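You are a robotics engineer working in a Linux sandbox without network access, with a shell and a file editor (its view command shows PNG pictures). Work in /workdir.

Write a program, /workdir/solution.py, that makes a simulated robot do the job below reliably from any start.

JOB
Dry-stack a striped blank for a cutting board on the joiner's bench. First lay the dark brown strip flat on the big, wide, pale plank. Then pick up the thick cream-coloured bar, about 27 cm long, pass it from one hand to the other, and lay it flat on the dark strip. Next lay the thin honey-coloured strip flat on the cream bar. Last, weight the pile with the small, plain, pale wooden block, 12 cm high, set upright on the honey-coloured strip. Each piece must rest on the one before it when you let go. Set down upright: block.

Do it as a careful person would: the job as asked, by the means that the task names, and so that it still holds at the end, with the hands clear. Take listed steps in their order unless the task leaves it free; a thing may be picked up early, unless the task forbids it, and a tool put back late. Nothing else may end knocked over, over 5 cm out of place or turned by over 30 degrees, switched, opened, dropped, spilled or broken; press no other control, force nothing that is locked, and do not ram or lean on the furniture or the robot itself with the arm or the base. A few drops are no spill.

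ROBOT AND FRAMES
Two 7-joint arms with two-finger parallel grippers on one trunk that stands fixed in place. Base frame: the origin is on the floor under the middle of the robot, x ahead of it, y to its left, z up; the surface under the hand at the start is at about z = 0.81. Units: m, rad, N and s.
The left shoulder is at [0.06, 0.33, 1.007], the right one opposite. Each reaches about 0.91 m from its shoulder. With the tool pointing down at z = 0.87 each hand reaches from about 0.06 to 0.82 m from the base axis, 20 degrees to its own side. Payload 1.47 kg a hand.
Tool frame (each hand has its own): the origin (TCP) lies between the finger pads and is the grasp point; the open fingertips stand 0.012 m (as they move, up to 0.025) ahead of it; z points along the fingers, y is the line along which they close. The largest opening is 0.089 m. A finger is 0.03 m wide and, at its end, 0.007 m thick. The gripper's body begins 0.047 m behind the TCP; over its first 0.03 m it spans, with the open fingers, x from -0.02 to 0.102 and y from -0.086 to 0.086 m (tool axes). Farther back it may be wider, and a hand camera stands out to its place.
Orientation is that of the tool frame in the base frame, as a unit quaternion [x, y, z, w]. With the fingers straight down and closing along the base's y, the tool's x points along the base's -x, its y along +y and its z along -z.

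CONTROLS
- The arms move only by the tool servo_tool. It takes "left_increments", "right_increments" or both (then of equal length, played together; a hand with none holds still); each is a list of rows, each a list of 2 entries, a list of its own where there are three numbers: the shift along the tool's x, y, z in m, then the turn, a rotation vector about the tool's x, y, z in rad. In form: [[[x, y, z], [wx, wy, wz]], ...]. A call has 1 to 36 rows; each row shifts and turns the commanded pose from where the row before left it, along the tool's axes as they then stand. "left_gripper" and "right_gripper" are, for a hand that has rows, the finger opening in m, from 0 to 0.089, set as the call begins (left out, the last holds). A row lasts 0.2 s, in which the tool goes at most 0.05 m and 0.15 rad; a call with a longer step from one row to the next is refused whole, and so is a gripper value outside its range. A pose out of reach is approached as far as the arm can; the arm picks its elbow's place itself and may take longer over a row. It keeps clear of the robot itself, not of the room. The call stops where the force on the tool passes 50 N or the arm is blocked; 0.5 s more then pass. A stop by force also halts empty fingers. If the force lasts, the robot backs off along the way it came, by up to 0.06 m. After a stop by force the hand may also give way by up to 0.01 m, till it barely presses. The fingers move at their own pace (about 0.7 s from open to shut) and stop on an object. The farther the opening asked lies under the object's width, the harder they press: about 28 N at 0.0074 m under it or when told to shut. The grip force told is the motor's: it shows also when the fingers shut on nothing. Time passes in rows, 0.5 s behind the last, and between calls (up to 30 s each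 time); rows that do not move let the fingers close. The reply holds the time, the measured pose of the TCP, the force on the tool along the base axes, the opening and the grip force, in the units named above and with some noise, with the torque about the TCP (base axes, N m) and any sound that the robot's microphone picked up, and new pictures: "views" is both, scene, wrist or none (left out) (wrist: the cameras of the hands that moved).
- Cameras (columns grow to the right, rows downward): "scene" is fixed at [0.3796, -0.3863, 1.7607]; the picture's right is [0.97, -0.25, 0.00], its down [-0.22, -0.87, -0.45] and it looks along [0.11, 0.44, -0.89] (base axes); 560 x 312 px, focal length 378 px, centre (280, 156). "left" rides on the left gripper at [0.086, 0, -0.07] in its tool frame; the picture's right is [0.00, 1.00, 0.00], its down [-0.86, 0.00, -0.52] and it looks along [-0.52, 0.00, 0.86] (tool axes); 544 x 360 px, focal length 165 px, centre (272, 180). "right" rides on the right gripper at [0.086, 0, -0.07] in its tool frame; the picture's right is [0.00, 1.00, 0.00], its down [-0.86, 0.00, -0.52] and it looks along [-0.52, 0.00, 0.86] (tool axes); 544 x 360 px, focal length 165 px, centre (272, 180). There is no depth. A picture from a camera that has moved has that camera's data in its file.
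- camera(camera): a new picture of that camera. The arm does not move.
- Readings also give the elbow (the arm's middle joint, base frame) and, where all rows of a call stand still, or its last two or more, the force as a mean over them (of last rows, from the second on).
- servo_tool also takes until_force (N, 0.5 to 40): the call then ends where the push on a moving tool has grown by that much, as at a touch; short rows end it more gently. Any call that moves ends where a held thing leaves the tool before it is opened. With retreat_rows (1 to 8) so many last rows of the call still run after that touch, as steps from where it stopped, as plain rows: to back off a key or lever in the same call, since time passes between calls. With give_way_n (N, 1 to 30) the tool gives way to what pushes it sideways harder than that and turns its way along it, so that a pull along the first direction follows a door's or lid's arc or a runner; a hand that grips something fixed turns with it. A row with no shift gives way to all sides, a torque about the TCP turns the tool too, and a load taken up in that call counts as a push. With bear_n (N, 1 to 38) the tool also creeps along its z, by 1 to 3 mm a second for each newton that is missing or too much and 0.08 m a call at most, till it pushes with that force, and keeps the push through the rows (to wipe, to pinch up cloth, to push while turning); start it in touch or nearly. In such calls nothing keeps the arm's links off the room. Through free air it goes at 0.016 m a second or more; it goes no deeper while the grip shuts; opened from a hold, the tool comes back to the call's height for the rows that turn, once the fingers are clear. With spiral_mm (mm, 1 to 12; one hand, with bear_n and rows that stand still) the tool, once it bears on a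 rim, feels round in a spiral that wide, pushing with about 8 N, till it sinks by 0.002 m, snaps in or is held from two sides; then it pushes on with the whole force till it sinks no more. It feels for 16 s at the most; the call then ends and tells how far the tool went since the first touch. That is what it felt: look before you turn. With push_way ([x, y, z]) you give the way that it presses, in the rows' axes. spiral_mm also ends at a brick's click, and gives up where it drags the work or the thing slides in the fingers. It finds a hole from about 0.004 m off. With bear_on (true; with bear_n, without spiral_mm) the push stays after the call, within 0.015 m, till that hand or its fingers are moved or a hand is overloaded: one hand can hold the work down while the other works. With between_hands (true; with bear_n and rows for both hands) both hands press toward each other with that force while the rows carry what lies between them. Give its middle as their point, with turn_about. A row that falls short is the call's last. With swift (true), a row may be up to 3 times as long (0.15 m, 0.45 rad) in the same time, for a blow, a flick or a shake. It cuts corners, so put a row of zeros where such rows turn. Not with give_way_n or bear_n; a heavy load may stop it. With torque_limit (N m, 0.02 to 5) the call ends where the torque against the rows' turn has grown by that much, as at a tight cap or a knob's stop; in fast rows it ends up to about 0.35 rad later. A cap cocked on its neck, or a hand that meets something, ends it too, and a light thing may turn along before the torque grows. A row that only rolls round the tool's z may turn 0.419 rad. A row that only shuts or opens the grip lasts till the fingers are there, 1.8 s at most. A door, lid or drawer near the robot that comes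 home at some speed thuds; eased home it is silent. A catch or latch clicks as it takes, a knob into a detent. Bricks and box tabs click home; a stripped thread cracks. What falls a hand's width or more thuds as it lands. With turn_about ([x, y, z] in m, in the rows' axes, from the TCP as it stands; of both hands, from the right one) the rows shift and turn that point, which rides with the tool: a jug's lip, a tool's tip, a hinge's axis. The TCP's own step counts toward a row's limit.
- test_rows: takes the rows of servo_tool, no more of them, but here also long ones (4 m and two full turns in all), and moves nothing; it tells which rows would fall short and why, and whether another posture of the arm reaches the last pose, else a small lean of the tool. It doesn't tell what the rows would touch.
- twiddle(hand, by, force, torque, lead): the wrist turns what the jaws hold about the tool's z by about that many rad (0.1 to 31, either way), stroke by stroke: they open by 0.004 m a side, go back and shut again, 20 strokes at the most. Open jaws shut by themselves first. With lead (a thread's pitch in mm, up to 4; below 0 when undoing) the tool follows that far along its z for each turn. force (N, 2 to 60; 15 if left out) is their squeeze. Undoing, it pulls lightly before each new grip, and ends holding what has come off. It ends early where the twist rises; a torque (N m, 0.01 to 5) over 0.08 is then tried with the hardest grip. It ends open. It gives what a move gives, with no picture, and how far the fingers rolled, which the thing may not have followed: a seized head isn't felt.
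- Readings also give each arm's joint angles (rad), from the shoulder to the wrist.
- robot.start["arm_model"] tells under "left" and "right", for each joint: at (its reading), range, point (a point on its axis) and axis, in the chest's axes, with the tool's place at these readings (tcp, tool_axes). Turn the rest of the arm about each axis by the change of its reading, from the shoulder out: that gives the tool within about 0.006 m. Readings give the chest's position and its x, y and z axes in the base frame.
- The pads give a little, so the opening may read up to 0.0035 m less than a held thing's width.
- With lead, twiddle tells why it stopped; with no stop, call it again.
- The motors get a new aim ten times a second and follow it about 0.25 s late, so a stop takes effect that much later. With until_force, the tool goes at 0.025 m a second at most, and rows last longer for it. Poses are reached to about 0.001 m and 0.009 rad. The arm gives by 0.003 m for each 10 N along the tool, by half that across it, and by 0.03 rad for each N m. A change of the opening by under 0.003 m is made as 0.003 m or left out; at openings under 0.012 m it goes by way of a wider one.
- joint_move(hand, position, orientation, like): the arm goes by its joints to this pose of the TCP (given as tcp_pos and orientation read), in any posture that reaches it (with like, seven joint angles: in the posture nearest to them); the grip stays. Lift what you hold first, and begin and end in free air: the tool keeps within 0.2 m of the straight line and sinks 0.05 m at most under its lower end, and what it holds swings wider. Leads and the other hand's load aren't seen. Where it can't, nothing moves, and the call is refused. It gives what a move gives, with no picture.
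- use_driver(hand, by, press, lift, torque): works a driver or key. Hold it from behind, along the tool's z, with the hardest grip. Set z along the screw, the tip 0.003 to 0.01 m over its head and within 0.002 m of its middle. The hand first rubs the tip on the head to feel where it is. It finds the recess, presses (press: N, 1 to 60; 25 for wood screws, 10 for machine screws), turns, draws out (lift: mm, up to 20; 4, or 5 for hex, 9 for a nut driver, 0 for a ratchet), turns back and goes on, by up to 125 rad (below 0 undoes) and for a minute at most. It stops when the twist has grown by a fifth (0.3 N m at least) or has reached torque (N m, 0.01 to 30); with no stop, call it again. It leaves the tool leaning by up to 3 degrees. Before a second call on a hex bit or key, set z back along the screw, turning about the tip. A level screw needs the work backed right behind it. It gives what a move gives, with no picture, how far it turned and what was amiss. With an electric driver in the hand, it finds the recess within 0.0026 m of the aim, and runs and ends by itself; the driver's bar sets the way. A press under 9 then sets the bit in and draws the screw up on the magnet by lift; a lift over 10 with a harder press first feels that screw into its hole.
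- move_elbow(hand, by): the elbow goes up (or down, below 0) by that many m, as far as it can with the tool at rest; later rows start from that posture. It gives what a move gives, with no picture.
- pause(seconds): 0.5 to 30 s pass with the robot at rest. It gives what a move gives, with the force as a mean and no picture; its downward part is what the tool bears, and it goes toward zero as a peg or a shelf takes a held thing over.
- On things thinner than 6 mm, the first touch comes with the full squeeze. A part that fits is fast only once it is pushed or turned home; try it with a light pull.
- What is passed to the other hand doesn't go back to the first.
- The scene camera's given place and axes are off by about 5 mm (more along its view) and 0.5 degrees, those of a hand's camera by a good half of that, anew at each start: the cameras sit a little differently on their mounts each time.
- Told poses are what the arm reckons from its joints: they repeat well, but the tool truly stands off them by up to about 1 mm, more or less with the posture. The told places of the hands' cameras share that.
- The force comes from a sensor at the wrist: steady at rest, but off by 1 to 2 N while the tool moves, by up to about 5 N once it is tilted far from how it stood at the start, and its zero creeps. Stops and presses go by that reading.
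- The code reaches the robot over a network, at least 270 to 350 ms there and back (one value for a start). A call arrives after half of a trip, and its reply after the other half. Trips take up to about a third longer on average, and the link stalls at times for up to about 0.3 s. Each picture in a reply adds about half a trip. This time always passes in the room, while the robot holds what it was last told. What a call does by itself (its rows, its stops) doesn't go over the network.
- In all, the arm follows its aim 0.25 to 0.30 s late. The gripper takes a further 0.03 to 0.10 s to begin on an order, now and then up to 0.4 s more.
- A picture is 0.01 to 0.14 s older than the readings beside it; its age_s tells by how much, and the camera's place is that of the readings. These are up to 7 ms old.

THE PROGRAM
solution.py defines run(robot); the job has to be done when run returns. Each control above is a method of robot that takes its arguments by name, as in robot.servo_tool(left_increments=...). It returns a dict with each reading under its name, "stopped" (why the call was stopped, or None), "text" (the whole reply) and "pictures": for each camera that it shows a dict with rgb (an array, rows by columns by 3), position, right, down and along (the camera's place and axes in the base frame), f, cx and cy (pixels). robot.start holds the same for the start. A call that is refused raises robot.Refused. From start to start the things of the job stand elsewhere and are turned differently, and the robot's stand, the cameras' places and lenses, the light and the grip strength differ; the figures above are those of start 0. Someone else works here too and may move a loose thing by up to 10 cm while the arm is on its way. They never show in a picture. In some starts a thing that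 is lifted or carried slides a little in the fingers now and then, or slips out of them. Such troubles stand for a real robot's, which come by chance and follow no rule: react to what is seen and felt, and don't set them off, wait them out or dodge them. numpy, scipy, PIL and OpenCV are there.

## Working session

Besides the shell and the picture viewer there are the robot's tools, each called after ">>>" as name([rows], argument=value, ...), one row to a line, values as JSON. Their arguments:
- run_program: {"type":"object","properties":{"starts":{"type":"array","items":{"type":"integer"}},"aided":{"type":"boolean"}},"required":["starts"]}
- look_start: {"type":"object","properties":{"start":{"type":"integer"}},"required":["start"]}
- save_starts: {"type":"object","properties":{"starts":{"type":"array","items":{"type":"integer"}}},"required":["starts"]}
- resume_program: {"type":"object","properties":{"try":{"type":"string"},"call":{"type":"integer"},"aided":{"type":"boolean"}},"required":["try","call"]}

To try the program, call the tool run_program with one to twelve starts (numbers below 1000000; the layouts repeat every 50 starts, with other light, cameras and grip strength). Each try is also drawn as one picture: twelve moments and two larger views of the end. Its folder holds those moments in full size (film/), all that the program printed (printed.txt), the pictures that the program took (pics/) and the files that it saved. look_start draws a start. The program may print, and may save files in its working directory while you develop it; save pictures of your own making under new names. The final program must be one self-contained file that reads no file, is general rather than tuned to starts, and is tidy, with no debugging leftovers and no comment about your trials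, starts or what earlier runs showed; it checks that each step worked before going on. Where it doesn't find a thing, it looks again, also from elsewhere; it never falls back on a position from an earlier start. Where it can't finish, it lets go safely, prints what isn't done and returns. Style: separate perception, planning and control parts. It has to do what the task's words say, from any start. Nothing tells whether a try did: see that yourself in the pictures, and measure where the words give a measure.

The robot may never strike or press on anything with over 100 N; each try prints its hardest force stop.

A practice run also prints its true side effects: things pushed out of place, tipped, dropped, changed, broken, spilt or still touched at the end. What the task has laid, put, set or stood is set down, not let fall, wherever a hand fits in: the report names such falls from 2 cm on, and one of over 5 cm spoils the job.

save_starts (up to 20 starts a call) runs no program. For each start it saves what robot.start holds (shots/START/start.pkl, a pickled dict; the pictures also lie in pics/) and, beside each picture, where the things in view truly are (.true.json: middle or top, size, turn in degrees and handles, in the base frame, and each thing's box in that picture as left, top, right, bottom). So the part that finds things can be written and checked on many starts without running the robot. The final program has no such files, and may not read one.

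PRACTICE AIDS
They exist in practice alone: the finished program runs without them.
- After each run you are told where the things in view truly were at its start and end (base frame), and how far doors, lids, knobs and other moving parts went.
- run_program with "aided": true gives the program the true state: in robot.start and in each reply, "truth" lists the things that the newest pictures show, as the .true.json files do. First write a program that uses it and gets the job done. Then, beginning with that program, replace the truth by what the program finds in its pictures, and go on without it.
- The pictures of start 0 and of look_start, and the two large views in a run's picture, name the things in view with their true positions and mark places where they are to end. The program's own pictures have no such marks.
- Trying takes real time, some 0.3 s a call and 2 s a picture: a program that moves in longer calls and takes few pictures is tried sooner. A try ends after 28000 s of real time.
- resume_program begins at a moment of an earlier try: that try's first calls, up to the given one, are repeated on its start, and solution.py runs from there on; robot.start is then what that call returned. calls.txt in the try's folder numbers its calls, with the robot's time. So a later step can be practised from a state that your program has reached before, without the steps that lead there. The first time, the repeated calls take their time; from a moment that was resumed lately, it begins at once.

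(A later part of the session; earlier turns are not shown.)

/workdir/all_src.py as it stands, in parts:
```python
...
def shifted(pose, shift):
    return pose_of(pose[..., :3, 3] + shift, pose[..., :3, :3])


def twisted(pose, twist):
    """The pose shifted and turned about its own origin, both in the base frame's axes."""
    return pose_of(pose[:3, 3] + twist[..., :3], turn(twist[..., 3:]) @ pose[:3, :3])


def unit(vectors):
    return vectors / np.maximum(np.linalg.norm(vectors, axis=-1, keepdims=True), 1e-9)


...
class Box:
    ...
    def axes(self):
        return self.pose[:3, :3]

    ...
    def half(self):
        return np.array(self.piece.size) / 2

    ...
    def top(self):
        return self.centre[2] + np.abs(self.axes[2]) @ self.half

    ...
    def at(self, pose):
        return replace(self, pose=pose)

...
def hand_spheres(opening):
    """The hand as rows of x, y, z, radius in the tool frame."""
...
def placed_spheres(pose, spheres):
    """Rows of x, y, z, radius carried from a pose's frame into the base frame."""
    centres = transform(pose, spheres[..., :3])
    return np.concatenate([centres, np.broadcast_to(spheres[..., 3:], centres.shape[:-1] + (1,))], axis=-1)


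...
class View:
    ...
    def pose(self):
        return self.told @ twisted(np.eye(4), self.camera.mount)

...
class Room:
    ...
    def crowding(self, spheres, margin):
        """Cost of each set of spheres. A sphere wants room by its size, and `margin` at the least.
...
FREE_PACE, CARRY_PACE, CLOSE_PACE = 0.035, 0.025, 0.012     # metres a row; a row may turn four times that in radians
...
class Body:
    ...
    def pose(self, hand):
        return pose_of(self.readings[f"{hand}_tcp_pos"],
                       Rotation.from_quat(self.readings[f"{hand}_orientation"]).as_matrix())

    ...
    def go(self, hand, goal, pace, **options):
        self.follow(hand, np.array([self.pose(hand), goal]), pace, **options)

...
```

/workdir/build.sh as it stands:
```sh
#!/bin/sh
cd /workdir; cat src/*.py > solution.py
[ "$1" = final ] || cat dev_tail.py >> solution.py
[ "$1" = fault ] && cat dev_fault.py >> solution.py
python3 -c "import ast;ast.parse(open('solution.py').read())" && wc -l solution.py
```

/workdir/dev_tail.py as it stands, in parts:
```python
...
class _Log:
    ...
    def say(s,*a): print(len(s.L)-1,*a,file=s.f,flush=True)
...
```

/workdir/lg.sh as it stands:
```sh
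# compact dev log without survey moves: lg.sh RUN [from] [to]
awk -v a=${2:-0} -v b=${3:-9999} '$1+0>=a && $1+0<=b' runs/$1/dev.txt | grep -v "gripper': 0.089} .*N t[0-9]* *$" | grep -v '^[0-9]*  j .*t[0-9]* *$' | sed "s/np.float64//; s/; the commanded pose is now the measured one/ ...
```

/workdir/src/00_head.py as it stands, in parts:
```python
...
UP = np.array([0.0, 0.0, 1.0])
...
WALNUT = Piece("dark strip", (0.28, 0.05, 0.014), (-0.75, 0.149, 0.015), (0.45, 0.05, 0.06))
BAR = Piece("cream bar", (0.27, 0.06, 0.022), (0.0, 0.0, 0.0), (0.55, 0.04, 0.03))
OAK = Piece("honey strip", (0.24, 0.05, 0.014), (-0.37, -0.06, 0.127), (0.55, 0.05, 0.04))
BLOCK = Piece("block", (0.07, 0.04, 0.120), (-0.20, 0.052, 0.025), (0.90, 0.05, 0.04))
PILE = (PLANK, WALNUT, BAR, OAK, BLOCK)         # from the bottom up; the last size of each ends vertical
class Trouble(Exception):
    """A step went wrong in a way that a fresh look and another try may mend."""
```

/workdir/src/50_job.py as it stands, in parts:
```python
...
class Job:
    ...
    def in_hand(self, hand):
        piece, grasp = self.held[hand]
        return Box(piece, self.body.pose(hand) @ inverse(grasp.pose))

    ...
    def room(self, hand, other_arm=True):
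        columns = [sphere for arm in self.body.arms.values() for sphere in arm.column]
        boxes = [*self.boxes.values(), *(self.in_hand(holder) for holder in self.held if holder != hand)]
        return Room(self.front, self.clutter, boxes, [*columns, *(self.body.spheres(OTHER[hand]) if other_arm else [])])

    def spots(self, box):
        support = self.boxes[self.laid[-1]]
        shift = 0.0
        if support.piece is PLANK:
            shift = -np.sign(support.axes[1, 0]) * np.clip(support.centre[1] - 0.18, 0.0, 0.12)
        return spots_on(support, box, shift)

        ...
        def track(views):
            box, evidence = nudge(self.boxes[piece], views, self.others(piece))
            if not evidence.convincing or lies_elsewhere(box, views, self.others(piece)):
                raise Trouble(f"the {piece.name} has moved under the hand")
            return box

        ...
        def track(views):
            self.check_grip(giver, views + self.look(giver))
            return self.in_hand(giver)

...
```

View /workdir/v/a.png

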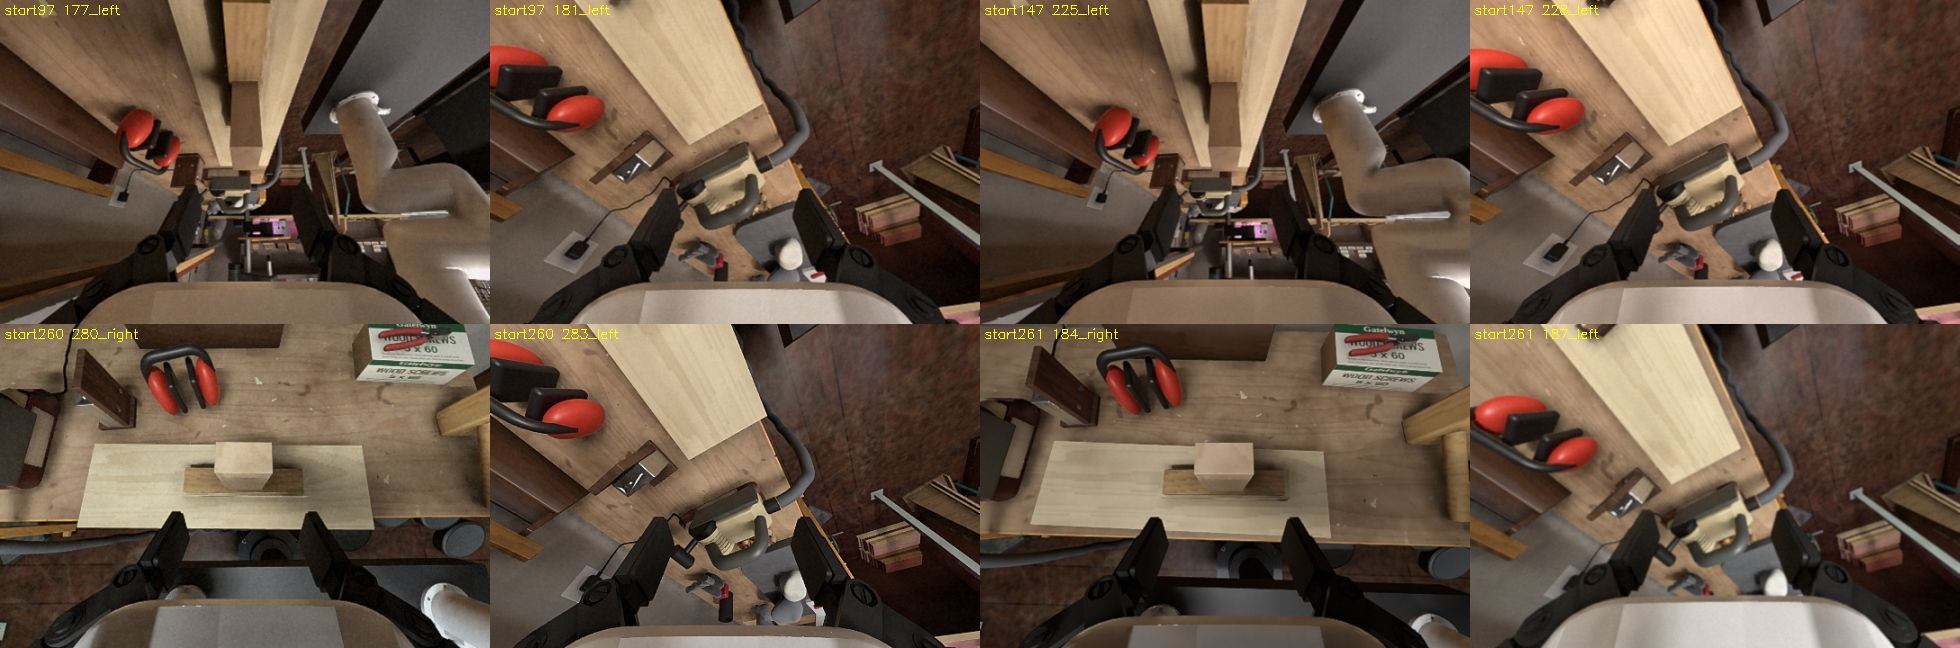

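```bash
cd /workdir && sh lg.sh 026_start232 54 112; echo; sh lg.sh 026_start260 56 135 | grep -v "^[0-9]* \. " 
```

```text
54 relocate plank 3v moved 0.4 err(-0.2 0.7 0.0 | 0.2) e0.64 t0.94 s0.75 =0.64 [0.3s]
54 relocate dark strip 3v moved 32.9 err(0.0 0.6 0.0 | 0.2) e0.59 t0.89 s0.89 =0.59 [0.3s]
54 ## Laying the cream bar.
54 plan_pick cream bar right 1.7 w60+29 off-35 lean24 camU [3.2s]
54 plan_pick cream bar left 1.7 None [2.9s]
55 . r 24 [ 0.336 -0.287 1.088] F [-0.1 -0.1 0.2] op 0.0888 0N t146 
56 . r 24 [ 0.316 -0.211 0.947] F [0.2 0. 0.4] op 0.0888 0N t152 
57 relocate cream bar 1v moved 0.9 err(-0.4 -0.1 0.0 | -0.0) e0.66 t0.89 s1.00 =0.66 [0.1s]
58 . r 4 [ 0.316 -0.21 0.947] F [ 0.2 -0.1 0.6] op 0.0888 0N t154 
60 . r 8 [ 0.329 -0.211 0.917] F [0. 0. 0.5] op 0.0888 0N t157 
61 . r 5 [ 0.316 -0.21 0.948] F [ 0.2 -0.1 0.2] op 0.0888 0N t159 
61 ## Setback: the right hand fell short of its goal.
94 relocate plank 12v moved 0.5 err(-0.4 0.2 0.0 | 0.2) e0.64 t0.92 s0.92 =0.64 [1.2s]
94 relocate block 12v moved 0.2 err(0.3 0.4 0.0 | 0.2) e0.52 t0.96 s1.00 =0.52 [1.1s]
94 relocate honey strip 12v moved 0.2 err(-0.2 0.4 0.0 | 0.0) e0.52 t0.92 s1.00 =0.52 [1.2s]
94 relocate cream bar 12v moved 0.8 err(0.5 -0.0 0.0 | 0.1) e0.60 t0.95 s1.00 =0.60 [1.0s]
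94 relocate dark strip 12v moved 1.4 err(-0.9 1.6 0.0 | 0.2) e0.61 t0.83 s1.00 =0.61 [0.9s]
94 ## Laying the cream bar.
94 plan_pick cream bar right 2.5 w60+21 off+35 lean24 camU [2.5s]
94 plan_pick cream bar left 2.5 None [2.5s]
95 . r 19 [ 0.46 -0.209 0.892] F [ 0.1 0. -0.2] op 0.0888 0N t240 
96 relocate cream bar 1v moved 0.5 err(0.1 -0.3 0.0 | -0.1) e0.64 t0.88 s1.00 =0.64 [0.1s]
97 . r 4 [ 0.459 -0.21 0.892] F [-0.1 -0.3 0. ] op 0.0888 0N t243 
98 . r 1 {g: 0.081} [ 0.459 -0.21 0.892] F [-0.1 -0.1 -0.1] op 0.0807 0N t244 
99 . r 3 [ 0.458 -0.211 0.888] F [-0.1 -0.1 0. ] op 0.0807 0N t245 
100 nudge cream bar moved 0.3 err(-0.1 -0.1 0.0 | -0.1) e0.64 t0.87 s1.00 =0.64 [0.0s]
101 . r 3 [ 0.455 -0.21 0.883] F [ 0. -0.1 0. ] op 0.0807 0N t247 
102 . r 15 {'until_force': 5.0} [ 0.435 -0.21 0.838] F [-0.1 0. 0.1] op 0.0807 0N t251 
103 . r 1 {g: 0.045} [ 0.435 -0.21 0.838] F [0.2 0. 0.1] op 0.0600 25N t253 
104 . r 7 [ 0.435 -0.21 0.864] F [-0.2 0. -2.5] op 0.0600 25N t255 
105 . r 4 [ 0.435 -0.21 0.864] F [-0.1 -0.1 -2.5] op 0.0600 25N t256 
105 centre_of_weight off -3 [0.0s]
106 check_grip right err(-0.0 0.0 0.6 | -0.1) tilt 0.2/0 e0.60 t0.62 s0.66 =0.56 [0.7s]
106 plan_put 0.4 [1.9s]
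107 . r 20 [0.457 0.179 0.902] F [ 0.3 0.2 -2.2] op 0.0600 25N t265 
109 check_grip right err(-0.6 1.1 0.6 | -0.4) tilt 0.3/0 e0.58 t0.82 s0.65 =0.58 [0.9s]
109 plan_pick cream bar left 1.4 w60+29 off-20 lean52 camT [1.7s]
110 . l 10 [0.458 0.33 0.974] F [0. 0.2 0. ] op 0.0888 0N t271 
112 check_grip right err(-0.4 0.4 1.0 | -0.4) tilt 0.1/0 e0.63 t0.74 s0.65 =0.63 [0.9s]

56 relocate cream bar 1v moved 0.6 err(-0.3 -0.8 0.0 | 0.0) e0.62 t0.93 s1.00 =0.62 [0.1s]
60 nudge cream bar moved 0.3 err(-0.5 -0.7 0.0 | 0.0) e0.61 t0.90 s1.00 =0.61 [0.0s]
65 centre_of_weight off 14 [0.0s]
66 check_grip right err(-0.4 -0.7 -0.2 | 0.0) tilt 0.3/0 e0.55 t0.70 s0.80 =0.55 [0.6s]
66 plan_put 0.5 [2.2s]
67 ## Setback: the right hand was stopped: stopped in row 6 (right hand): the held thing left the tool.
99 relocate plank 12v moved 0.5 err(-0.2 -0.6 0.0 | 0.0) e0.61 t0.94 s0.89 =0.61 [1.4s]
99 relocate block 12v moved 0.0 err(-0.1 -0.4 0.0 | 1.0) e0.51 t0.93 s1.00 =0.51 [1.0s]
99 relocate honey strip 12v moved 0.1 err(-0.7 -0.4 0.0 | -0.3) e0.53 t0.93 s1.00 =0.53 [1.0s]
99 relocate cream bar 12v moved 56.2 err(-0.9 -0.0 -0.1 | -0.5) e0.57 t0.96 s1.00 =0.57 [3.1s]
99 relocate dark strip 12v moved 0.7 err(-0.6 -0.0 0.0 | -0.0) e0.61 t0.87 s1.00 =0.61 [1.1s]
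99 ## Laying the cream bar.
99 plan_pick cream bar right 2.4 w60+29 off-65 lean12 camU [3.6s]
99 plan_pick cream bar left 2.4 None [2.9s]
102 relocate cream bar 1v moved 0.4 err(-1.2 0.2 -0.1 | -0.4) e0.63 t0.88 s1.00 =0.63 [0.1s]
105 TRUTH cream bar [0.402, -0.235, 0.821] 6.0 -> [0.47, -0.282, 0.821] 5.0 0
106 nudge cream bar moved 3.6 err(-68.8 50.5 -0.1 | 1.8) e0.13 t0.09 s1.00 =0.05 [0.0s]
107 ## Setback: the cream bar has moved under the hand.
```

```bash
cd /workdir && cp dev_fault.py dev_fault1.py && cat > dev_fault.py <<'EOF'

# ---- fault injection (development only): an off-centre grip, and a sweep of the pile
def _inject():
    carry0,close0=Job.carry,Job.close_in;st={}
    def setup(j):
        if not st:
            rng=np.random.default_rng(int(abs(np.sum(j.body.robot.start['left_joint angles']))*1e6+np.sum(j.body.robot.start['pictures']['left']['rgb'])));st['rng']=rng
            st['off']=[[WALNUT,OAK,OAK,BAR][rng.integers(4)]];st['sweep']=[[OAK,OAK,BLOCK][rng.integers(3)]]
        return st['rng']
    def close_in(j,hand,grasp,box,track):
        rng=setup(j)
        if box.piece not in st['off'] or j.held: return close0(j,hand,grasp,box,track)
        st['off'].remove(box.piece)
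        def wrong(views):
            b=track(views);room=j.room(hand);opts=[]
            for sgn in(1,-1):
                d=sgn*rng.uniform(.055,.08)
                g=(grasp.pose[0,3]+d)
                c=b.at(shifted(b.pose,d*b.axes[:,0]))
                opts.append((room.crowding(placed_spheres((c.pose@grasp.pose)[None],hand_spheres(grasp.opening)),.003)[0]+50*(abs(g)>b.half[0]-.02)+3*(abs(g)<.04),d,c))
            cost,d,c=min(opts,key=lambda o:o[0]);_log.say('FAULT off',box.piece.name,round(d,3),'grip at',round(grasp.pose[0,3]+d,3),round(cost,1))
            return c if cost<10 else b
        return close0(j,hand,grasp,box,wrong)
    def carry(j,hand,spots,offer=False):
        rng=setup(j);carry0(j,hand,spots,offer);piece,grasp=j.held[hand]
        if piece not in st['sweep'] or piece is not PILE[len(j.laid)] or spots[0].target[2,3]<.85+.05*(piece is BLOCK): return
        st['sweep'].remove(piece);b=j.in_hand(hand);top=j.boxes[j.laid[-1]];across=unit((top.centre-b.centre)*(1,1,0))
        along=top.axes[:,0]*rng.choice([-1,1])*rng.uniform(.03,.07)
        def mv(shift,yaw=0,tip=0):
            with suppress(Trouble): j.body.go(hand,twisted(j.body.pose(hand),np.array([*shift,0,0,yaw])),CLOSE_PACE/2)
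        mv(along);mv((.852-b.bottom+rng.uniform(-.003,.004))*UP);mv(across*rng.uniform(.04,.065),rng.uniform(-.25,.25))
        if piece is BLOCK or rng.random()<.3: mv(-across*.03)
        else: mv(.03*UP);mv(across*rng.uniform(0,.03),rng.uniform(-.3,.3))
        _log.say('FAULT sweep',piece.name,np.round(j.in_hand(hand).centre,3))
        raise Trouble('injected sweep')
    Job.carry,Job.close_in=carry,close_in
_inject()
MAX_SETBACKS=12
EOF
./build.sh fault
```

```text
1966 solution.py
```

>>> run_program(starts=[263,264,265,266,267,297], aided=true)

```text
start 263: the program ran to its end; ended at 680 s after 307 calls; force stops 0; side effects: none; picture: runs/027_start263/film.png
truly, at the start (base frame, m): walnut strip middle [0.389, -0.16, 0.817], turned 0.0 degrees; maple plank middle [0.369, 0.22, 0.82], turned -91.0 degrees; maple offcut middle [0.392, -0.241, 0.821], turned -4.0 degrees; oak strip middle [0.619, -0.017, 0.817], turned 0.0 degrees; beech block middle [0.637, 0.102, 0.87], turned -167.0 degrees; joiner mallet middle [0.433, -0.376, 0.875], turned -90.0 degrees; ear muffs middle [0.609, 0.32, 0.878], turned -75.0 degrees; bench holdfast middle [0.435, -0.45, 0.879], turned -90.0 degrees; long pine plank middle [0.77, 0.25, 1.202], turned -90.0 degrees; pliers middle [0.722, -0.252, 0.878], turned -82.0 degrees
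truly, at the end (base frame, m): walnut strip middle [0.369, 0.181, 0.837], turned -91.0 degrees; maple plank middle [0.369, 0.22, 0.82], turned -91.0 degrees; maple offcut middle [0.351, 0.183, 0.855], turned -84.0 degrees; oak strip middle [0.353, 0.18, 0.873], turned 96.0 degrees; beech block middle [0.353, 0.181, 0.94], turned -174.0 degrees; joiner mallet middle [0.433, -0.376, 0.875], turned -90.0 degrees; bench holdfast middle [0.435, -0.45, 0.879], turned -90.0 degrees; belt sander middle [0.477, 0.718, 0.912], turned -90.0 degrees; dowel jig middle [0.569, 0.515, 0.875], turned -85.0 degrees; aluminium track middle [0.65, 0.83, 1.175], turned -90.0 degrees; long padauk plank middle [0.73, 0.45, 1.235], turned -90.0 degrees; wood shaving middle [0.485, 0.859, 0.848], turned -70.0 degrees; ear muffs middle [0.609, 0.32, 0.878], turned -75.0 degrees; wood shaving middle [0.507, 0.874, 0.839], turned -126.0 degrees; pliers middle [0.722, -0.252, 0.878], turned -82.0 degrees; wood shaving middle [0.416, 0.892, 0.819], turned -2.0 degrees
Laying the dark strip.
Setback: the right hand touched something on its way to the dark strip.
Laying the dark strip.
Laying the cream bar.
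Laying the honey strip.
Laying the block.
Setback: injected sweep.
Setback: the honey strip is out of its place in the pile.
Laying the honey strip.
Laying the block.
The blank is stacked and weighted.

start 264: the program ran to its end; ended at 662 s after 293 calls; force stops 0; side effects: none; picture: runs/027_start264/film.png
truly, at the start (base frame, m): walnut strip middle [0.492, -0.16, 0.817], turned 0.0 degrees; maple plank middle [0.472, 0.22, 0.82], turned -91.0 degrees; maple offcut middle [0.525, -0.267, 0.821], turned 169.0 degrees; oak strip middle [0.702, -0.11, 0.817], turned -90.0 degrees; beech block middle [0.669, 0.081, 0.87], turned 10.0 degrees; long pine plank middle [0.77, 0.25, 1.202], turned -90.0 degrees; ear muffs middle [0.712, 0.32, 0.878], turned -75.0 degrees; joiner mallet middle [0.537, -0.376, 0.875], turned -90.0 degrees
truly, at the end (base frame, m): walnut strip middle [0.47, 0.174, 0.837], turned 89.0 degrees; maple plank middle [0.472, 0.22, 0.82], turned -91.0 degrees; maple offcut middle [0.46, 0.173, 0.855], turned -95.0 degrees; oak strip middle [0.459, 0.17, 0.873], turned -96.0 degrees; beech block middle [0.46, 0.168, 0.94], turned -5.0 degrees; belt sander middle [0.477, 0.718, 0.912], turned -90.0 degrees; joiner mallet middle [0.537, -0.376, 0.875], turned -90.0 degrees; bench holdfast middle [0.538, -0.45, 0.879], turned -90.0 degrees; dowel jig middle [0.672, 0.515, 0.875], turned -85.0 degrees; aluminium track middle [0.65, 0.83, 1.175], turned -90.0 degrees; long padauk plank middle [0.73, 0.45, 1.235], turned -90.0 degrees; wood shaving middle [0.485, 0.859, 0.848], turned -70.0 degrees; wood shaving middle [0.416, 0.893, 0.819], turned -2.0 degrees
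Laying the dark strip.
Setback: the right hand was stopped: stopped in row 7 (right hand): the held thing left the tool; the commanded pose is now the measured one.
Laying the dark strip.
Laying the cream bar.
Laying the honey strip.
Setback: the honey strip is not held where it should be.
Laying the honey strip.
Laying the block.
Setback: injected sweep.
Laying the block.
The blank is stacked and weighted.

start 265: the program ran to its end; ended at 1461 s after 548 calls; force stops 0; side effects: none; picture: runs/027_start265/film.png
truly, at the start (base frame, m): walnut strip middle [0.482, -0.11, 0.817], turned 0.0 degrees; maple plank middle [0.462, 0.27, 0.82], turned -91.0 degrees; maple offcut middle [0.482, -0.21, 0.821], turned 0.0 degrees; oak strip middle [0.692, -0.06, 0.817], turned -90.0 degrees; beech block middle [0.627, 0.219, 0.87], turned -58.0 degrees; joiner mallet middle [0.526, -0.326, 0.875], turned -90.0 degrees; bench holdfast middle [0.528, -0.4, 0.879], turned -90.0 degrees; long pine plank middle [0.77, 0.3, 1.202], turned -90.0 degrees
truly, at the end (base frame, m): walnut strip middle [0.444, 0.182, 0.837], turned 83.0 degrees; maple plank middle [0.462, 0.27, 0.82], turned -91.0 degrees; maple offcut middle [0.44, 0.183, 0.855], turned 81.0 degrees; oak strip middle [0.44, 0.183, 0.873], turned -98.0 degrees; beech block middle [0.51, 0.127, 0.89], turned -5.0 degrees; bench holdfast middle [0.528, -0.4, 0.879], turned -90.0 degrees; belt sander middle [0.477, 0.768, 0.912], turned -90.0 degrees; joiner mallet middle [0.526, -0.326, 0.875], turned -90.0 degrees; dowel jig middle [0.662, 0.565, 0.875], turned -85.0 degrees; long padauk plank middle [0.73, 0.5, 1.235], turned -90.0 degrees; aluminium track middle [0.65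, 0.88, 1.175], turned -90.0 degrees
Laying the dark strip.
Setback: the dark strip is not held where it should be.
Laying the dark strip.
Setback: the right hand was stopped: stopped in row 7 (right hand): the held thing left the tool; the commanded pose is now the measured one.
Laying the dark strip.
Laying the cream bar.
Setback: the cream bar is not held where it should be.
Laying the cream bar.
Laying the honey strip.
Laying the block.
Setback: injected sweep.
Setback: the block was not found.
Setback: the block was not found.
Setback: the block was not found.
Setback: the block was not found.
Setback: the block was not found.
Setback: the block was not found.
Setback: the block was not found.
Setback: the block was not found.
Not done: block

start 266: the program ran to its end; ended at 899 s after 365 calls; force stops 0; side effects: none; picture: runs/027_start266/film.png
truly, at the start (base frame, m): walnut strip middle [0.459, -0.163, 0.817], turned 6.0 degrees; maple plank middle [0.406, 0.237, 0.82], turned -101.0 degrees; maple offcut middle [0.469, -0.26, 0.821], turned 0.0 degrees; oak strip middle [0.746, -0.065, 0.817], turned 17.0 degrees; beech block middle [0.657, 0.112, 0.87], turned -50.0 degrees; joiner mallet middle [0.513, -0.376, 0.875], turned -90.0 degrees; bench holdfast middle [0.515, -0.45, 0.879], turned -90.0 degrees; long pine plank middle [0.77, 0.25, 1.202], turned -90.0 degrees; pliers middle [0.802, -0.252, 0.878], turned -82.0 degrees; ear muffs middle [0.689, 0.32, 0.878], turned -75.0 degrees
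truly, at the end (base frame, m): walnut strip middle [0.395, 0.182, 0.837], turned 79.0 degrees; maple plank middle [0.406, 0.237, 0.82], turned -101.0 degrees; maple offcut middle [0.394, 0.178, 0.855], turned 79.0 degrees; oak strip middle [0.395, 0.184, 0.873], turned -101.0 degrees; beech block middle [0.395, 0.181, 0.94], turned -11.0 degrees; belt sander middle [0.477, 0.718, 0.912], turned -90.0 degrees; joiner mallet middle [0.513, -0.376, 0.875], turned -90.0 degrees; bench holdfast middle [0.515, -0.45, 0.879], turned -90.0 degrees; dowel jig middle [0.649, 0.515, 0.875], turned -85.0 degrees; aluminium track middle [0.649, 0.83, 1.175], turned -90.0 degrees; long padauk plank middle [0.73, 0.45, 1.235], turned -90.0 degrees; wood shaving middle [0.485, 0.859, 0.848], turned -70.0 degrees; wood shaving middle [0.416, 0.892, 0.819], turned -2.0 degrees
Laying the dark strip.
Laying the cream bar.
Laying the honey strip.
Setback: the honey strip is not held where it should be.
Laying the honey strip.
Setback: injected sweep.
Setback: the cream bar is out of its place in the pile.
Laying the cream bar.
Setback: the honey strip was in the way.
Laying the cream bar.
Laying the honey strip.
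Laying the block.
The blank is stacked and weighted.

start 267: the program ran to its end; ended at 1511 s after 635 calls; force stops 0; side effects: none; picture: runs/027_start267/film.png
truly, at the start (base frame, m): walnut strip middle [0.43, -0.139, 0.817], turned 0.0 degrees; maple plank middle [0.387, 0.306, 0.82], turned 84.0 degrees; maple offcut middle [0.43, -0.239, 0.821], turned 0.0 degrees; oak strip middle [0.64, -0.089, 0.817], turned -90.0 degrees; beech block middle [0.59, 0.123, 0.87], turned -131.0 degrees; joiner mallet middle [0.474, -0.355, 0.875], turned -90.0 degrees; bench holdfast middle [0.476, -0.429, 0.879], turned -90.0 degrees; pliers middle [0.763, -0.231, 0.878], turned -82.0 degrees; screw carton middle [0.77, -0.249, 0.84], turned -94.0 degrees; ear muffs middle [0.65, 0.341, 0.878], turned -75.0 degrees; long pine plank middle [0.77, 0.25, 1.202], turned -90.0 degrees
truly, at the end (base frame, m): maple plank middle [0.387, 0.306, 0.82], turned 84.0 degrees; joiner mallet middle [0.474, -0.355, 0.875], turned -90.0 degrees; belt sander middle [0.477, 0.718, 0.912], turned -90.0 degrees; bench holdfast middle [0.476, -0.429, 0.879], turned -90.0 degrees; dowel jig middle [0.61, 0.536, 0.875], turned -85.0 degrees; aluminium track middle [0.65, 0.83, 1.175], turned -90.0 degrees; long padauk plank middle [0.73, 0.45, 1.235], turned -90.0 degrees; wood shaving middle [0.485, 0.859, 0.848], turned -70.0 degrees; ear muffs middle [0.65, 0.341, 0.878], turned -75.0 degrees; wood shaving middle [0.507, 0.874, 0.839], turned -126.0 degrees; wood shaving middle [0.416, 0.892, 0.819], turned -2.0 degrees
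Laying the dark strip.
Setback: the right hand was stopped: stopped in row 6 (right hand): the held thing left the tool; the commanded pose is now the measured one.
Laying the dark strip.
Laying the cream bar.
Setback: it is not clear how the cream bar lies in the right hand.
Laying the cream bar.
Laying the honey strip.
Setback: the honey strip is not where it was.
Laying the honey strip.
Setback: injected sweep.
Setback: the cream bar is out of its place in the pile.
Setback: the dark strip is out of its place in the pile.
Laying the dark strip.
Setback: the honey strip was in the way.
Laying the dark strip.
Setback: the cream bar was in the way.
Laying the dark strip.
Laying the cream bar.
Setback: the left hand fell short of its goal.
Laying the cream bar.
Setback: the left hand fell short of its goal.
Laying the cream bar.
Laying the honey strip.
Laying the block.
The blank is stacked and weighted.

start 297: the program ran to its end; ended at 550 s after 249 calls; force stops 0; side effects: none; picture: runs/027_start297/film.png
truly, at the start (base frame, m): walnut strip middle [0.407, -0.137, 0.817], turned -2.0 degrees; maple plank middle [0.395, 0.237, 0.82], turned -90.0 degrees; maple offcut middle [0.43, -0.241, 0.821], turned 0.0 degrees; oak strip middle [0.64, -0.091, 0.817], turned -90.0 degrees; beech block middle [0.649, 0.15, 0.87], turned 106.0 degrees; joiner mallet middle [0.475, -0.357, 0.875], turned -90.0 degrees; bench holdfast middle [0.476, -0.431, 0.879], turned -90.0 degrees; long pine plank middle [0.77, 0.2, 1.202], turned -90.0 degrees; ear muffs middle [0.65, 0.339, 0.878], turned -75.0 degrees
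truly, at the end (base frame, m): walnut strip middle [0.396, 0.184, 0.837], turned -90.0 degrees; maple plank middle [0.395, 0.237, 0.82], turned -90.0 degrees; maple offcut middle [0.384, 0.184, 0.855], turned 95.0 degrees; oak strip middle [0.385, 0.186, 0.873], turned -85.0 degrees; beech block middle [0.386, 0.185, 0.94], turned -176.0 degrees; belt sander middle [0.477, 0.668, 0.912], turned -90.0 degrees; joiner mallet middle [0.475, -0.357, 0.875], turned -90.0 degrees; bench holdfast middle [0.476, -0.431, 0.879], turned -90.0 degrees; dowel jig middle [0.61, 0.534, 0.875], turned -85.0 degrees; aluminium track middle [0.65, 0.78, 1.175], turned -90.0 degrees; wood shaving middle [0.506, 0.789, 0.837], turned -40.0 degrees; wood shaving middle [0.415, 0.807, 0.819], turned -117.0 degrees; wood shaving middle [0.416, 0.843, 0.819], turned -2.0 degrees; wood shaving middle [0.454, 0.848, 0.833], turned 48.0 degrees; wood shaving middle [0.431, 0.862, 0.833], turned 153.0 degrees; long padauk plank middle [0.73, 0.4, 1.235], turned -90.0 degrees
Laying the dark strip.
Setback: the dark strip is not held where it should be.
Laying the dark strip.
Laying the cream bar.
Laying the honey strip.
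Laying the block.
Setback: injected sweep.
Laying the block.
The blank is stacked and weighted.
```

```bash
cd /workdir; for r in runs/027_*; do echo $r; grep -E "FAULT|centre_of|lies_else|Setback" $r/dev.txt | grep -B2 -E "FAULT|not held|not clear" | grep -v '^--' | cut -c1-110; done; echo; n=$(grep "FAULT sweep" runs/027_start265/dev.txt | cut -d' ' -f1); sh lg.sh 027_start265 $n $((n+110)) | grep -v "^[0-9]* \. "
```

```text
runs/027_start263
34 FAULT off dark strip 0.073 grip at 0.073 0.0
149 centre_of_weight off 22 [0.0s]
175 centre_of_weight off 4 [0.0s]
181 FAULT sweep block [0.431 0.246 0.915]
runs/027_start264
81 centre_of_weight off -5 [0.0s]
108 centre_of_weight off 8 [0.0s]
147 FAULT off honey strip -0.073 grip at -0.023 8.2
152 centre_of_weight off 72 [0.0s]
153 ## Setback: the honey strip is not held where it should be.
200 centre_of_weight off -14 [0.0s]
226 centre_of_weight off -2 [0.0s]
232 FAULT sweep block [0.534 0.105 0.911]
runs/027_start265
39 centre_of_weight off -59 [0.0s]
40 ## Setback: the dark strip is not held where it should be.
91 ## Setback: the right hand was stopped: stopped in row 7 (right hand): the held thing left the tool; the co
134 centre_of_weight off 5 [0.0s]
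156 FAULT off cream bar 0.063 grip at 0.013 3.0
161 centre_of_weight off -54 [0.0s]
162 ## Setback: the cream bar is not held where it should be.
253 centre_of_weight off 8 [0.0s]
279 centre_of_weight off -7 [0.0s]
285 FAULT sweep block [0.509 0.124 0.915]
runs/027_start266
39 centre_of_weight off 1 [0.0s]
65 centre_of_weight off -10 [0.0s]
104 FAULT off honey strip 0.073 grip at 0.023 8.2
109 centre_of_weight off -78 [0.0s]
110 ## Setback: the honey strip is not held where it should be.
157 centre_of_weight off -1 [0.0s]
164 FAULT sweep honey strip [0.412 0.222 0.891]
runs/027_start267
38 ## Setback: the right hand was stopped: stopped in row 6 (right hand): the held thing left the tool; the co
81 centre_of_weight off 3 [0.0s]
102 FAULT off cream bar -0.063 grip at -0.098 0.0
107 centre_of_weight off 51 [0.0s]
108 ## Setback: it is not clear how the cream bar lies in the right hand.
189 ## Setback: the honey strip is not where it was.
232 centre_of_weight off 2 [0.0s]
238 FAULT sweep honey strip [0.418 0.151 0.86 ]
runs/027_start297
34 FAULT off dark strip -0.062 grip at -0.082 0.0
39 centre_of_weight off 41 [0.0s]
40 ## Setback: the dark strip is not held where it should be.
156 centre_of_weight off 0 [0.0s]
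182 centre_of_weight off 3 [0.0s]
188 FAULT sweep block [0.469 0.25  0.916]

285 FAULT sweep block [0.509 0.124 0.915]
285 ## Setback: injected sweep.
320 relocate plank 12v moved 1.2 err(0.4 -1.0 0.0 | -0.0) e0.62 t0.63 s1.00 =0.58 [1.5s]
320 relocate block 12v moved 5.1 err(-4.5 0.5 43.3 | -0.1) tilt 46.6/0 e0.12 t0.62 s1.00 =0.11 [2.7s]
320 find_fallen block err(-213.3 -128.4 -60.0 | 3.8) tilt 90.0/0 e0.33 t0.81 s0.57 =0.33 [42.0s]
320 find_fallen block err(-181.4 625.0 -60.0 | -84.0) tilt 90.0/0 e0.32 t0.89 s0.89 =0.32 [99.2s]
320 ## Setback: the block was not found.
352 relocate plank 12v moved 0.4 err(0.0 -1.1 0.0 | -0.1) e0.62 t0.64 s1.00 =0.58 [1.4s]
352 relocate block 12v moved 7.0 err(-5.8 -1.4 40.6 | -2.4) tilt 46.6/0 e0.11 t0.68 s1.00 =0.11 [2.3s]
352 find_fallen block err(-186.3 52.3 -60.0 | -85.1) tilt 90.0/0 e0.21 t0.92 s1.00 =0.21 [57.1s]
352 find_fallen block err(-179.9 643.2 -20.0 | -86.4) e0.30 t0.79 s1.00 =0.30 [140.4s]
352 ## Setback: the block was not found.
384 relocate plank 12v moved 0.2 err(0.2 -1.0 0.0 | -0.1) e0.62 t0.76 s1.00 =0.62 [1.4s]
384 relocate block 12v moved 16.6 err(11.4 -1.8 56.4 | 0.2) tilt 46.6/0 e0.12 t0.58 s1.00 =0.11 [2.6s]
384 find_fallen block err(-186.9 -13.7 -60.0 | -85.8) tilt 90.0/0 e0.31 t0.91 s1.00 =0.31 [57.3s]
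384 find_fallen block err(-33.0 570.3 -60.0 | 1.1) tilt 90.0/0 e0.25 t0.75 s1.00 =0.25 [93.7s]
384 ## Setback: the block was not found.
```

```bash
cd /workdir && sh lg.sh 027_start265 28 44; cat st.py; cat t_close.py | head -30; grep TRUTH runs/027_start265/dev.txt | tail -5
```

```text
28 find_pieces err(0.5 -1.1 0.0 | -0.1) e0.65 t0.94 s1.00 =0.65; err(-0.6 -0.8 0.0 | -0.2) tilt 0.0/0 e0.54 t0.83 s1.00 =0.54; err(-0.6 -1.1 0.0 | -0.1) tilt 0.0/0 e0.59 t0.93 s1.00 =0.59; e
28 bench_front 0.288 [0.1s]
28 ## Laying the dark strip.
28 plan_pick dark strip right 1.5 w50+13 off+0 lean0 cam- [2.5s]
28 plan_pick dark strip left 1.5 None [1.8s]
29 . r 12 [ 0.483 -0.111 0.955] F [ 0.1 -0.1 0.1] op 0.0887 0N t87 
30 relocate dark strip 1v moved 0.6 err(-0.6 -1.3 0.0 | -0.1) e0.57 t0.79 s1.00 =0.57 [0.1s]
31 . r 4 [ 0.483 -0.111 0.955] F [0.1 0. 0.2] op 0.0887 0N t90 
32 . r 1 {g: 0.063} [ 0.483 -0.111 0.955] F [0.1 0.2 0.1] op 0.0628 0N t91 
33 . r 8 [ 0.481 -0.111 0.89 ] F [ 0.3 -0.2 0. ] op 0.0628 0N t94 
34 nudge dark strip moved 0.1 err(-0.7 -1.3 0.0 | -0.1) e0.55 t0.56 s0.84 =0.47 [0.0s]
35 TRUTH dark strip [0.482, -0.11, 0.817] 0.0 -> [0.421, -0.113, 0.817] -1.0 0
35 . r 3 [ 0.481 -0.111 0.886] F [ 0.2 0.1 -0.3] op 0.0628 0N t96 
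36 TRUTH dark strip [0.421, -0.113, 0.817] -1.0 -> [0.417, -0.113, 0.817] -1.0 0
36 . r 15 {'until_force': 5.0} [ 0.482 -0.112 0.835] F [ 0.4 -0.2 -0.3] op 0.0628 0N t100 
37 . r 1 {g: 0.035} [ 0.482 -0.112 0.835] F [ 0.7 -0.8 0.7] op 0.0500 28N t101 
38 . r 7 [ 0.482 -0.112 0.86 ] F [ 0.3 -0.3 -1.1] op 0.0500 28N t103 
39 . r 4 [ 0.482 -0.112 0.86 ] F [ 0.4 -0.2 -1.2] op 0.0500 28N t105 
39 centre_of_weight off -59 [0.0s]
40 check_grip right err(65.5 -1.4 -0.8 | -0.2) tilt 1.5/0 e0.60 t0.47 s0.41 =0.42 [0.6s]
40 ## Setback: the dark strip is not held where it should be.
41 . r 19 {'until_force': 5.0} [ 0.482 -0.112 0.835] F [-0.2 -0.7 0.2] op 0.0500 28N t110 stopped in row 12 (right hand): TOUCH; the commanded pose now lies on the row's line, as far along a
42 . r 1 {g: 0.063} [ 0.481 -0.112 0.835] F [ 0.2 -0.3 0.1] op 0.0632 0N t111 
43 . r 13 [ 0.482 -0.111 0.955] F [ 0.2 -0.3 -0.4] op 0.0632 0N t114 
"""A Job restored from a snapshot of a run."""
from devlib import *
P={p.name:p for p in S.PILE}
def restore(run,i,last=False):
    L=pickle.load(open(f'runs/{run}/log.pkl','rb'));sn=[s for s in pickle.load(open(f'runs/{run}/snap.pkl','rb')) if s['i']==i][0]
    class R: start=L[0][2]
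    j=S.Job(R());j.body.readings=[r for n,k,r in L[:i+1] if n!='camera'][-1]
    j.boxes={P[n]:S.Box(P[n],x) for n,x in sn['boxes'].items()};j.held={h:(P[n],S.Grasp(**g)) for h,(n,g) in sn['held'].items()}
    j.laid=[P[n] for n in sn['laid']];j.front=sn['front'];j.clutter=S.Clutter(sn['H']);return j
"""Evidence of true and displaced beliefs in logged single views."""
from devlib import *
rng=np.random.default_rng(0)
def calibrated(run):
    L=load_log(run);V,cams=log_views(L);idx=sorted(V)
    f=f'runs/{run}/cal.pkl'
    first=[V[i]() for i in idx[:12]]
    if not __import__('os').path.exists(f):
        S.find_pieces(first,list(cams.values()));pickle.dump([c.mount for c in cams.values()],open(f,'wb'))
    for c,m in zip(cams.values(),pickle.load(open(f,'rb'))): c.mount=m
    S.balance_white(first)
    return L,V,cams
def parts(box,v,others):
    o=S.Outline.of(box,v,others);s=o.strength(v,box.pose)
    return ' '.join('%.2f/%-3d'%(s[o.follows==a].mean() if (o.follows==a).any() else 0,(o.follows==a).sum()) for a in range(3))
if __name__=='__main__':
    run=sys.argv[1];L,V,cams=calibrated(run);piece=getattr(S,sys.argv[2])
    for i in map(int,sys.argv[3:]):
        v=V[i]();tb=v.truth;b=tb[piece];oth=[x for x in tb.values() if x is not b]
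        f,=S.fit_edges([b],[v],S.ON_A_SURFACE,oth);e=S.weigh(f,[v],oth)
        r,e2=S.relocate(b,[v],oth)
        print(i,'true',err(f,b),parts(f,v,oth),'e%.2f t%.2f s%.2f'%(e.edges,e.tint,e.seen),'| reloc',err(r,b),'%.2f'%e2.score)
        o=[]
        for d in ((.05,0),(-.05,0),(0,.05),(0,-.025),(.03,.03)):
            g=b.at(S.shifted(b.pose,b.axes@(*d,0)));f,=S.fit_edges([g],[v],S.ON_A_SURFACE,oth);e=S.weigh(f,[v],oth);o.append('e%.2f t%.2f'%(e.edges,e.tint))
        print('      ghosts',*o,sep=' | ')
35 TRUTH dark strip [0.482, -0.11, 0.817] 0.0 -> [0.421, -0.113, 0.817] -1.0 0
36 TRUTH dark strip [0.421, -0.113, 0.817] -1.0 -> [0.417, -0.113, 0.817] -1.0 0
284 TRUTH dark strip [0.461, 0.181, 0.837] 89.0 -> [0.444, 0.182, 0.837] 83.0 0
284 TRUTH cream bar [0.462, 0.181, 0.855] 90.0 -> [0.44, 0.183, 0.855] 81.0 0
284 TRUTH honey strip [0.463, 0.181, 0.873] -90.0 -> [0.44, 0.183, 0.873] -98.0 0
```

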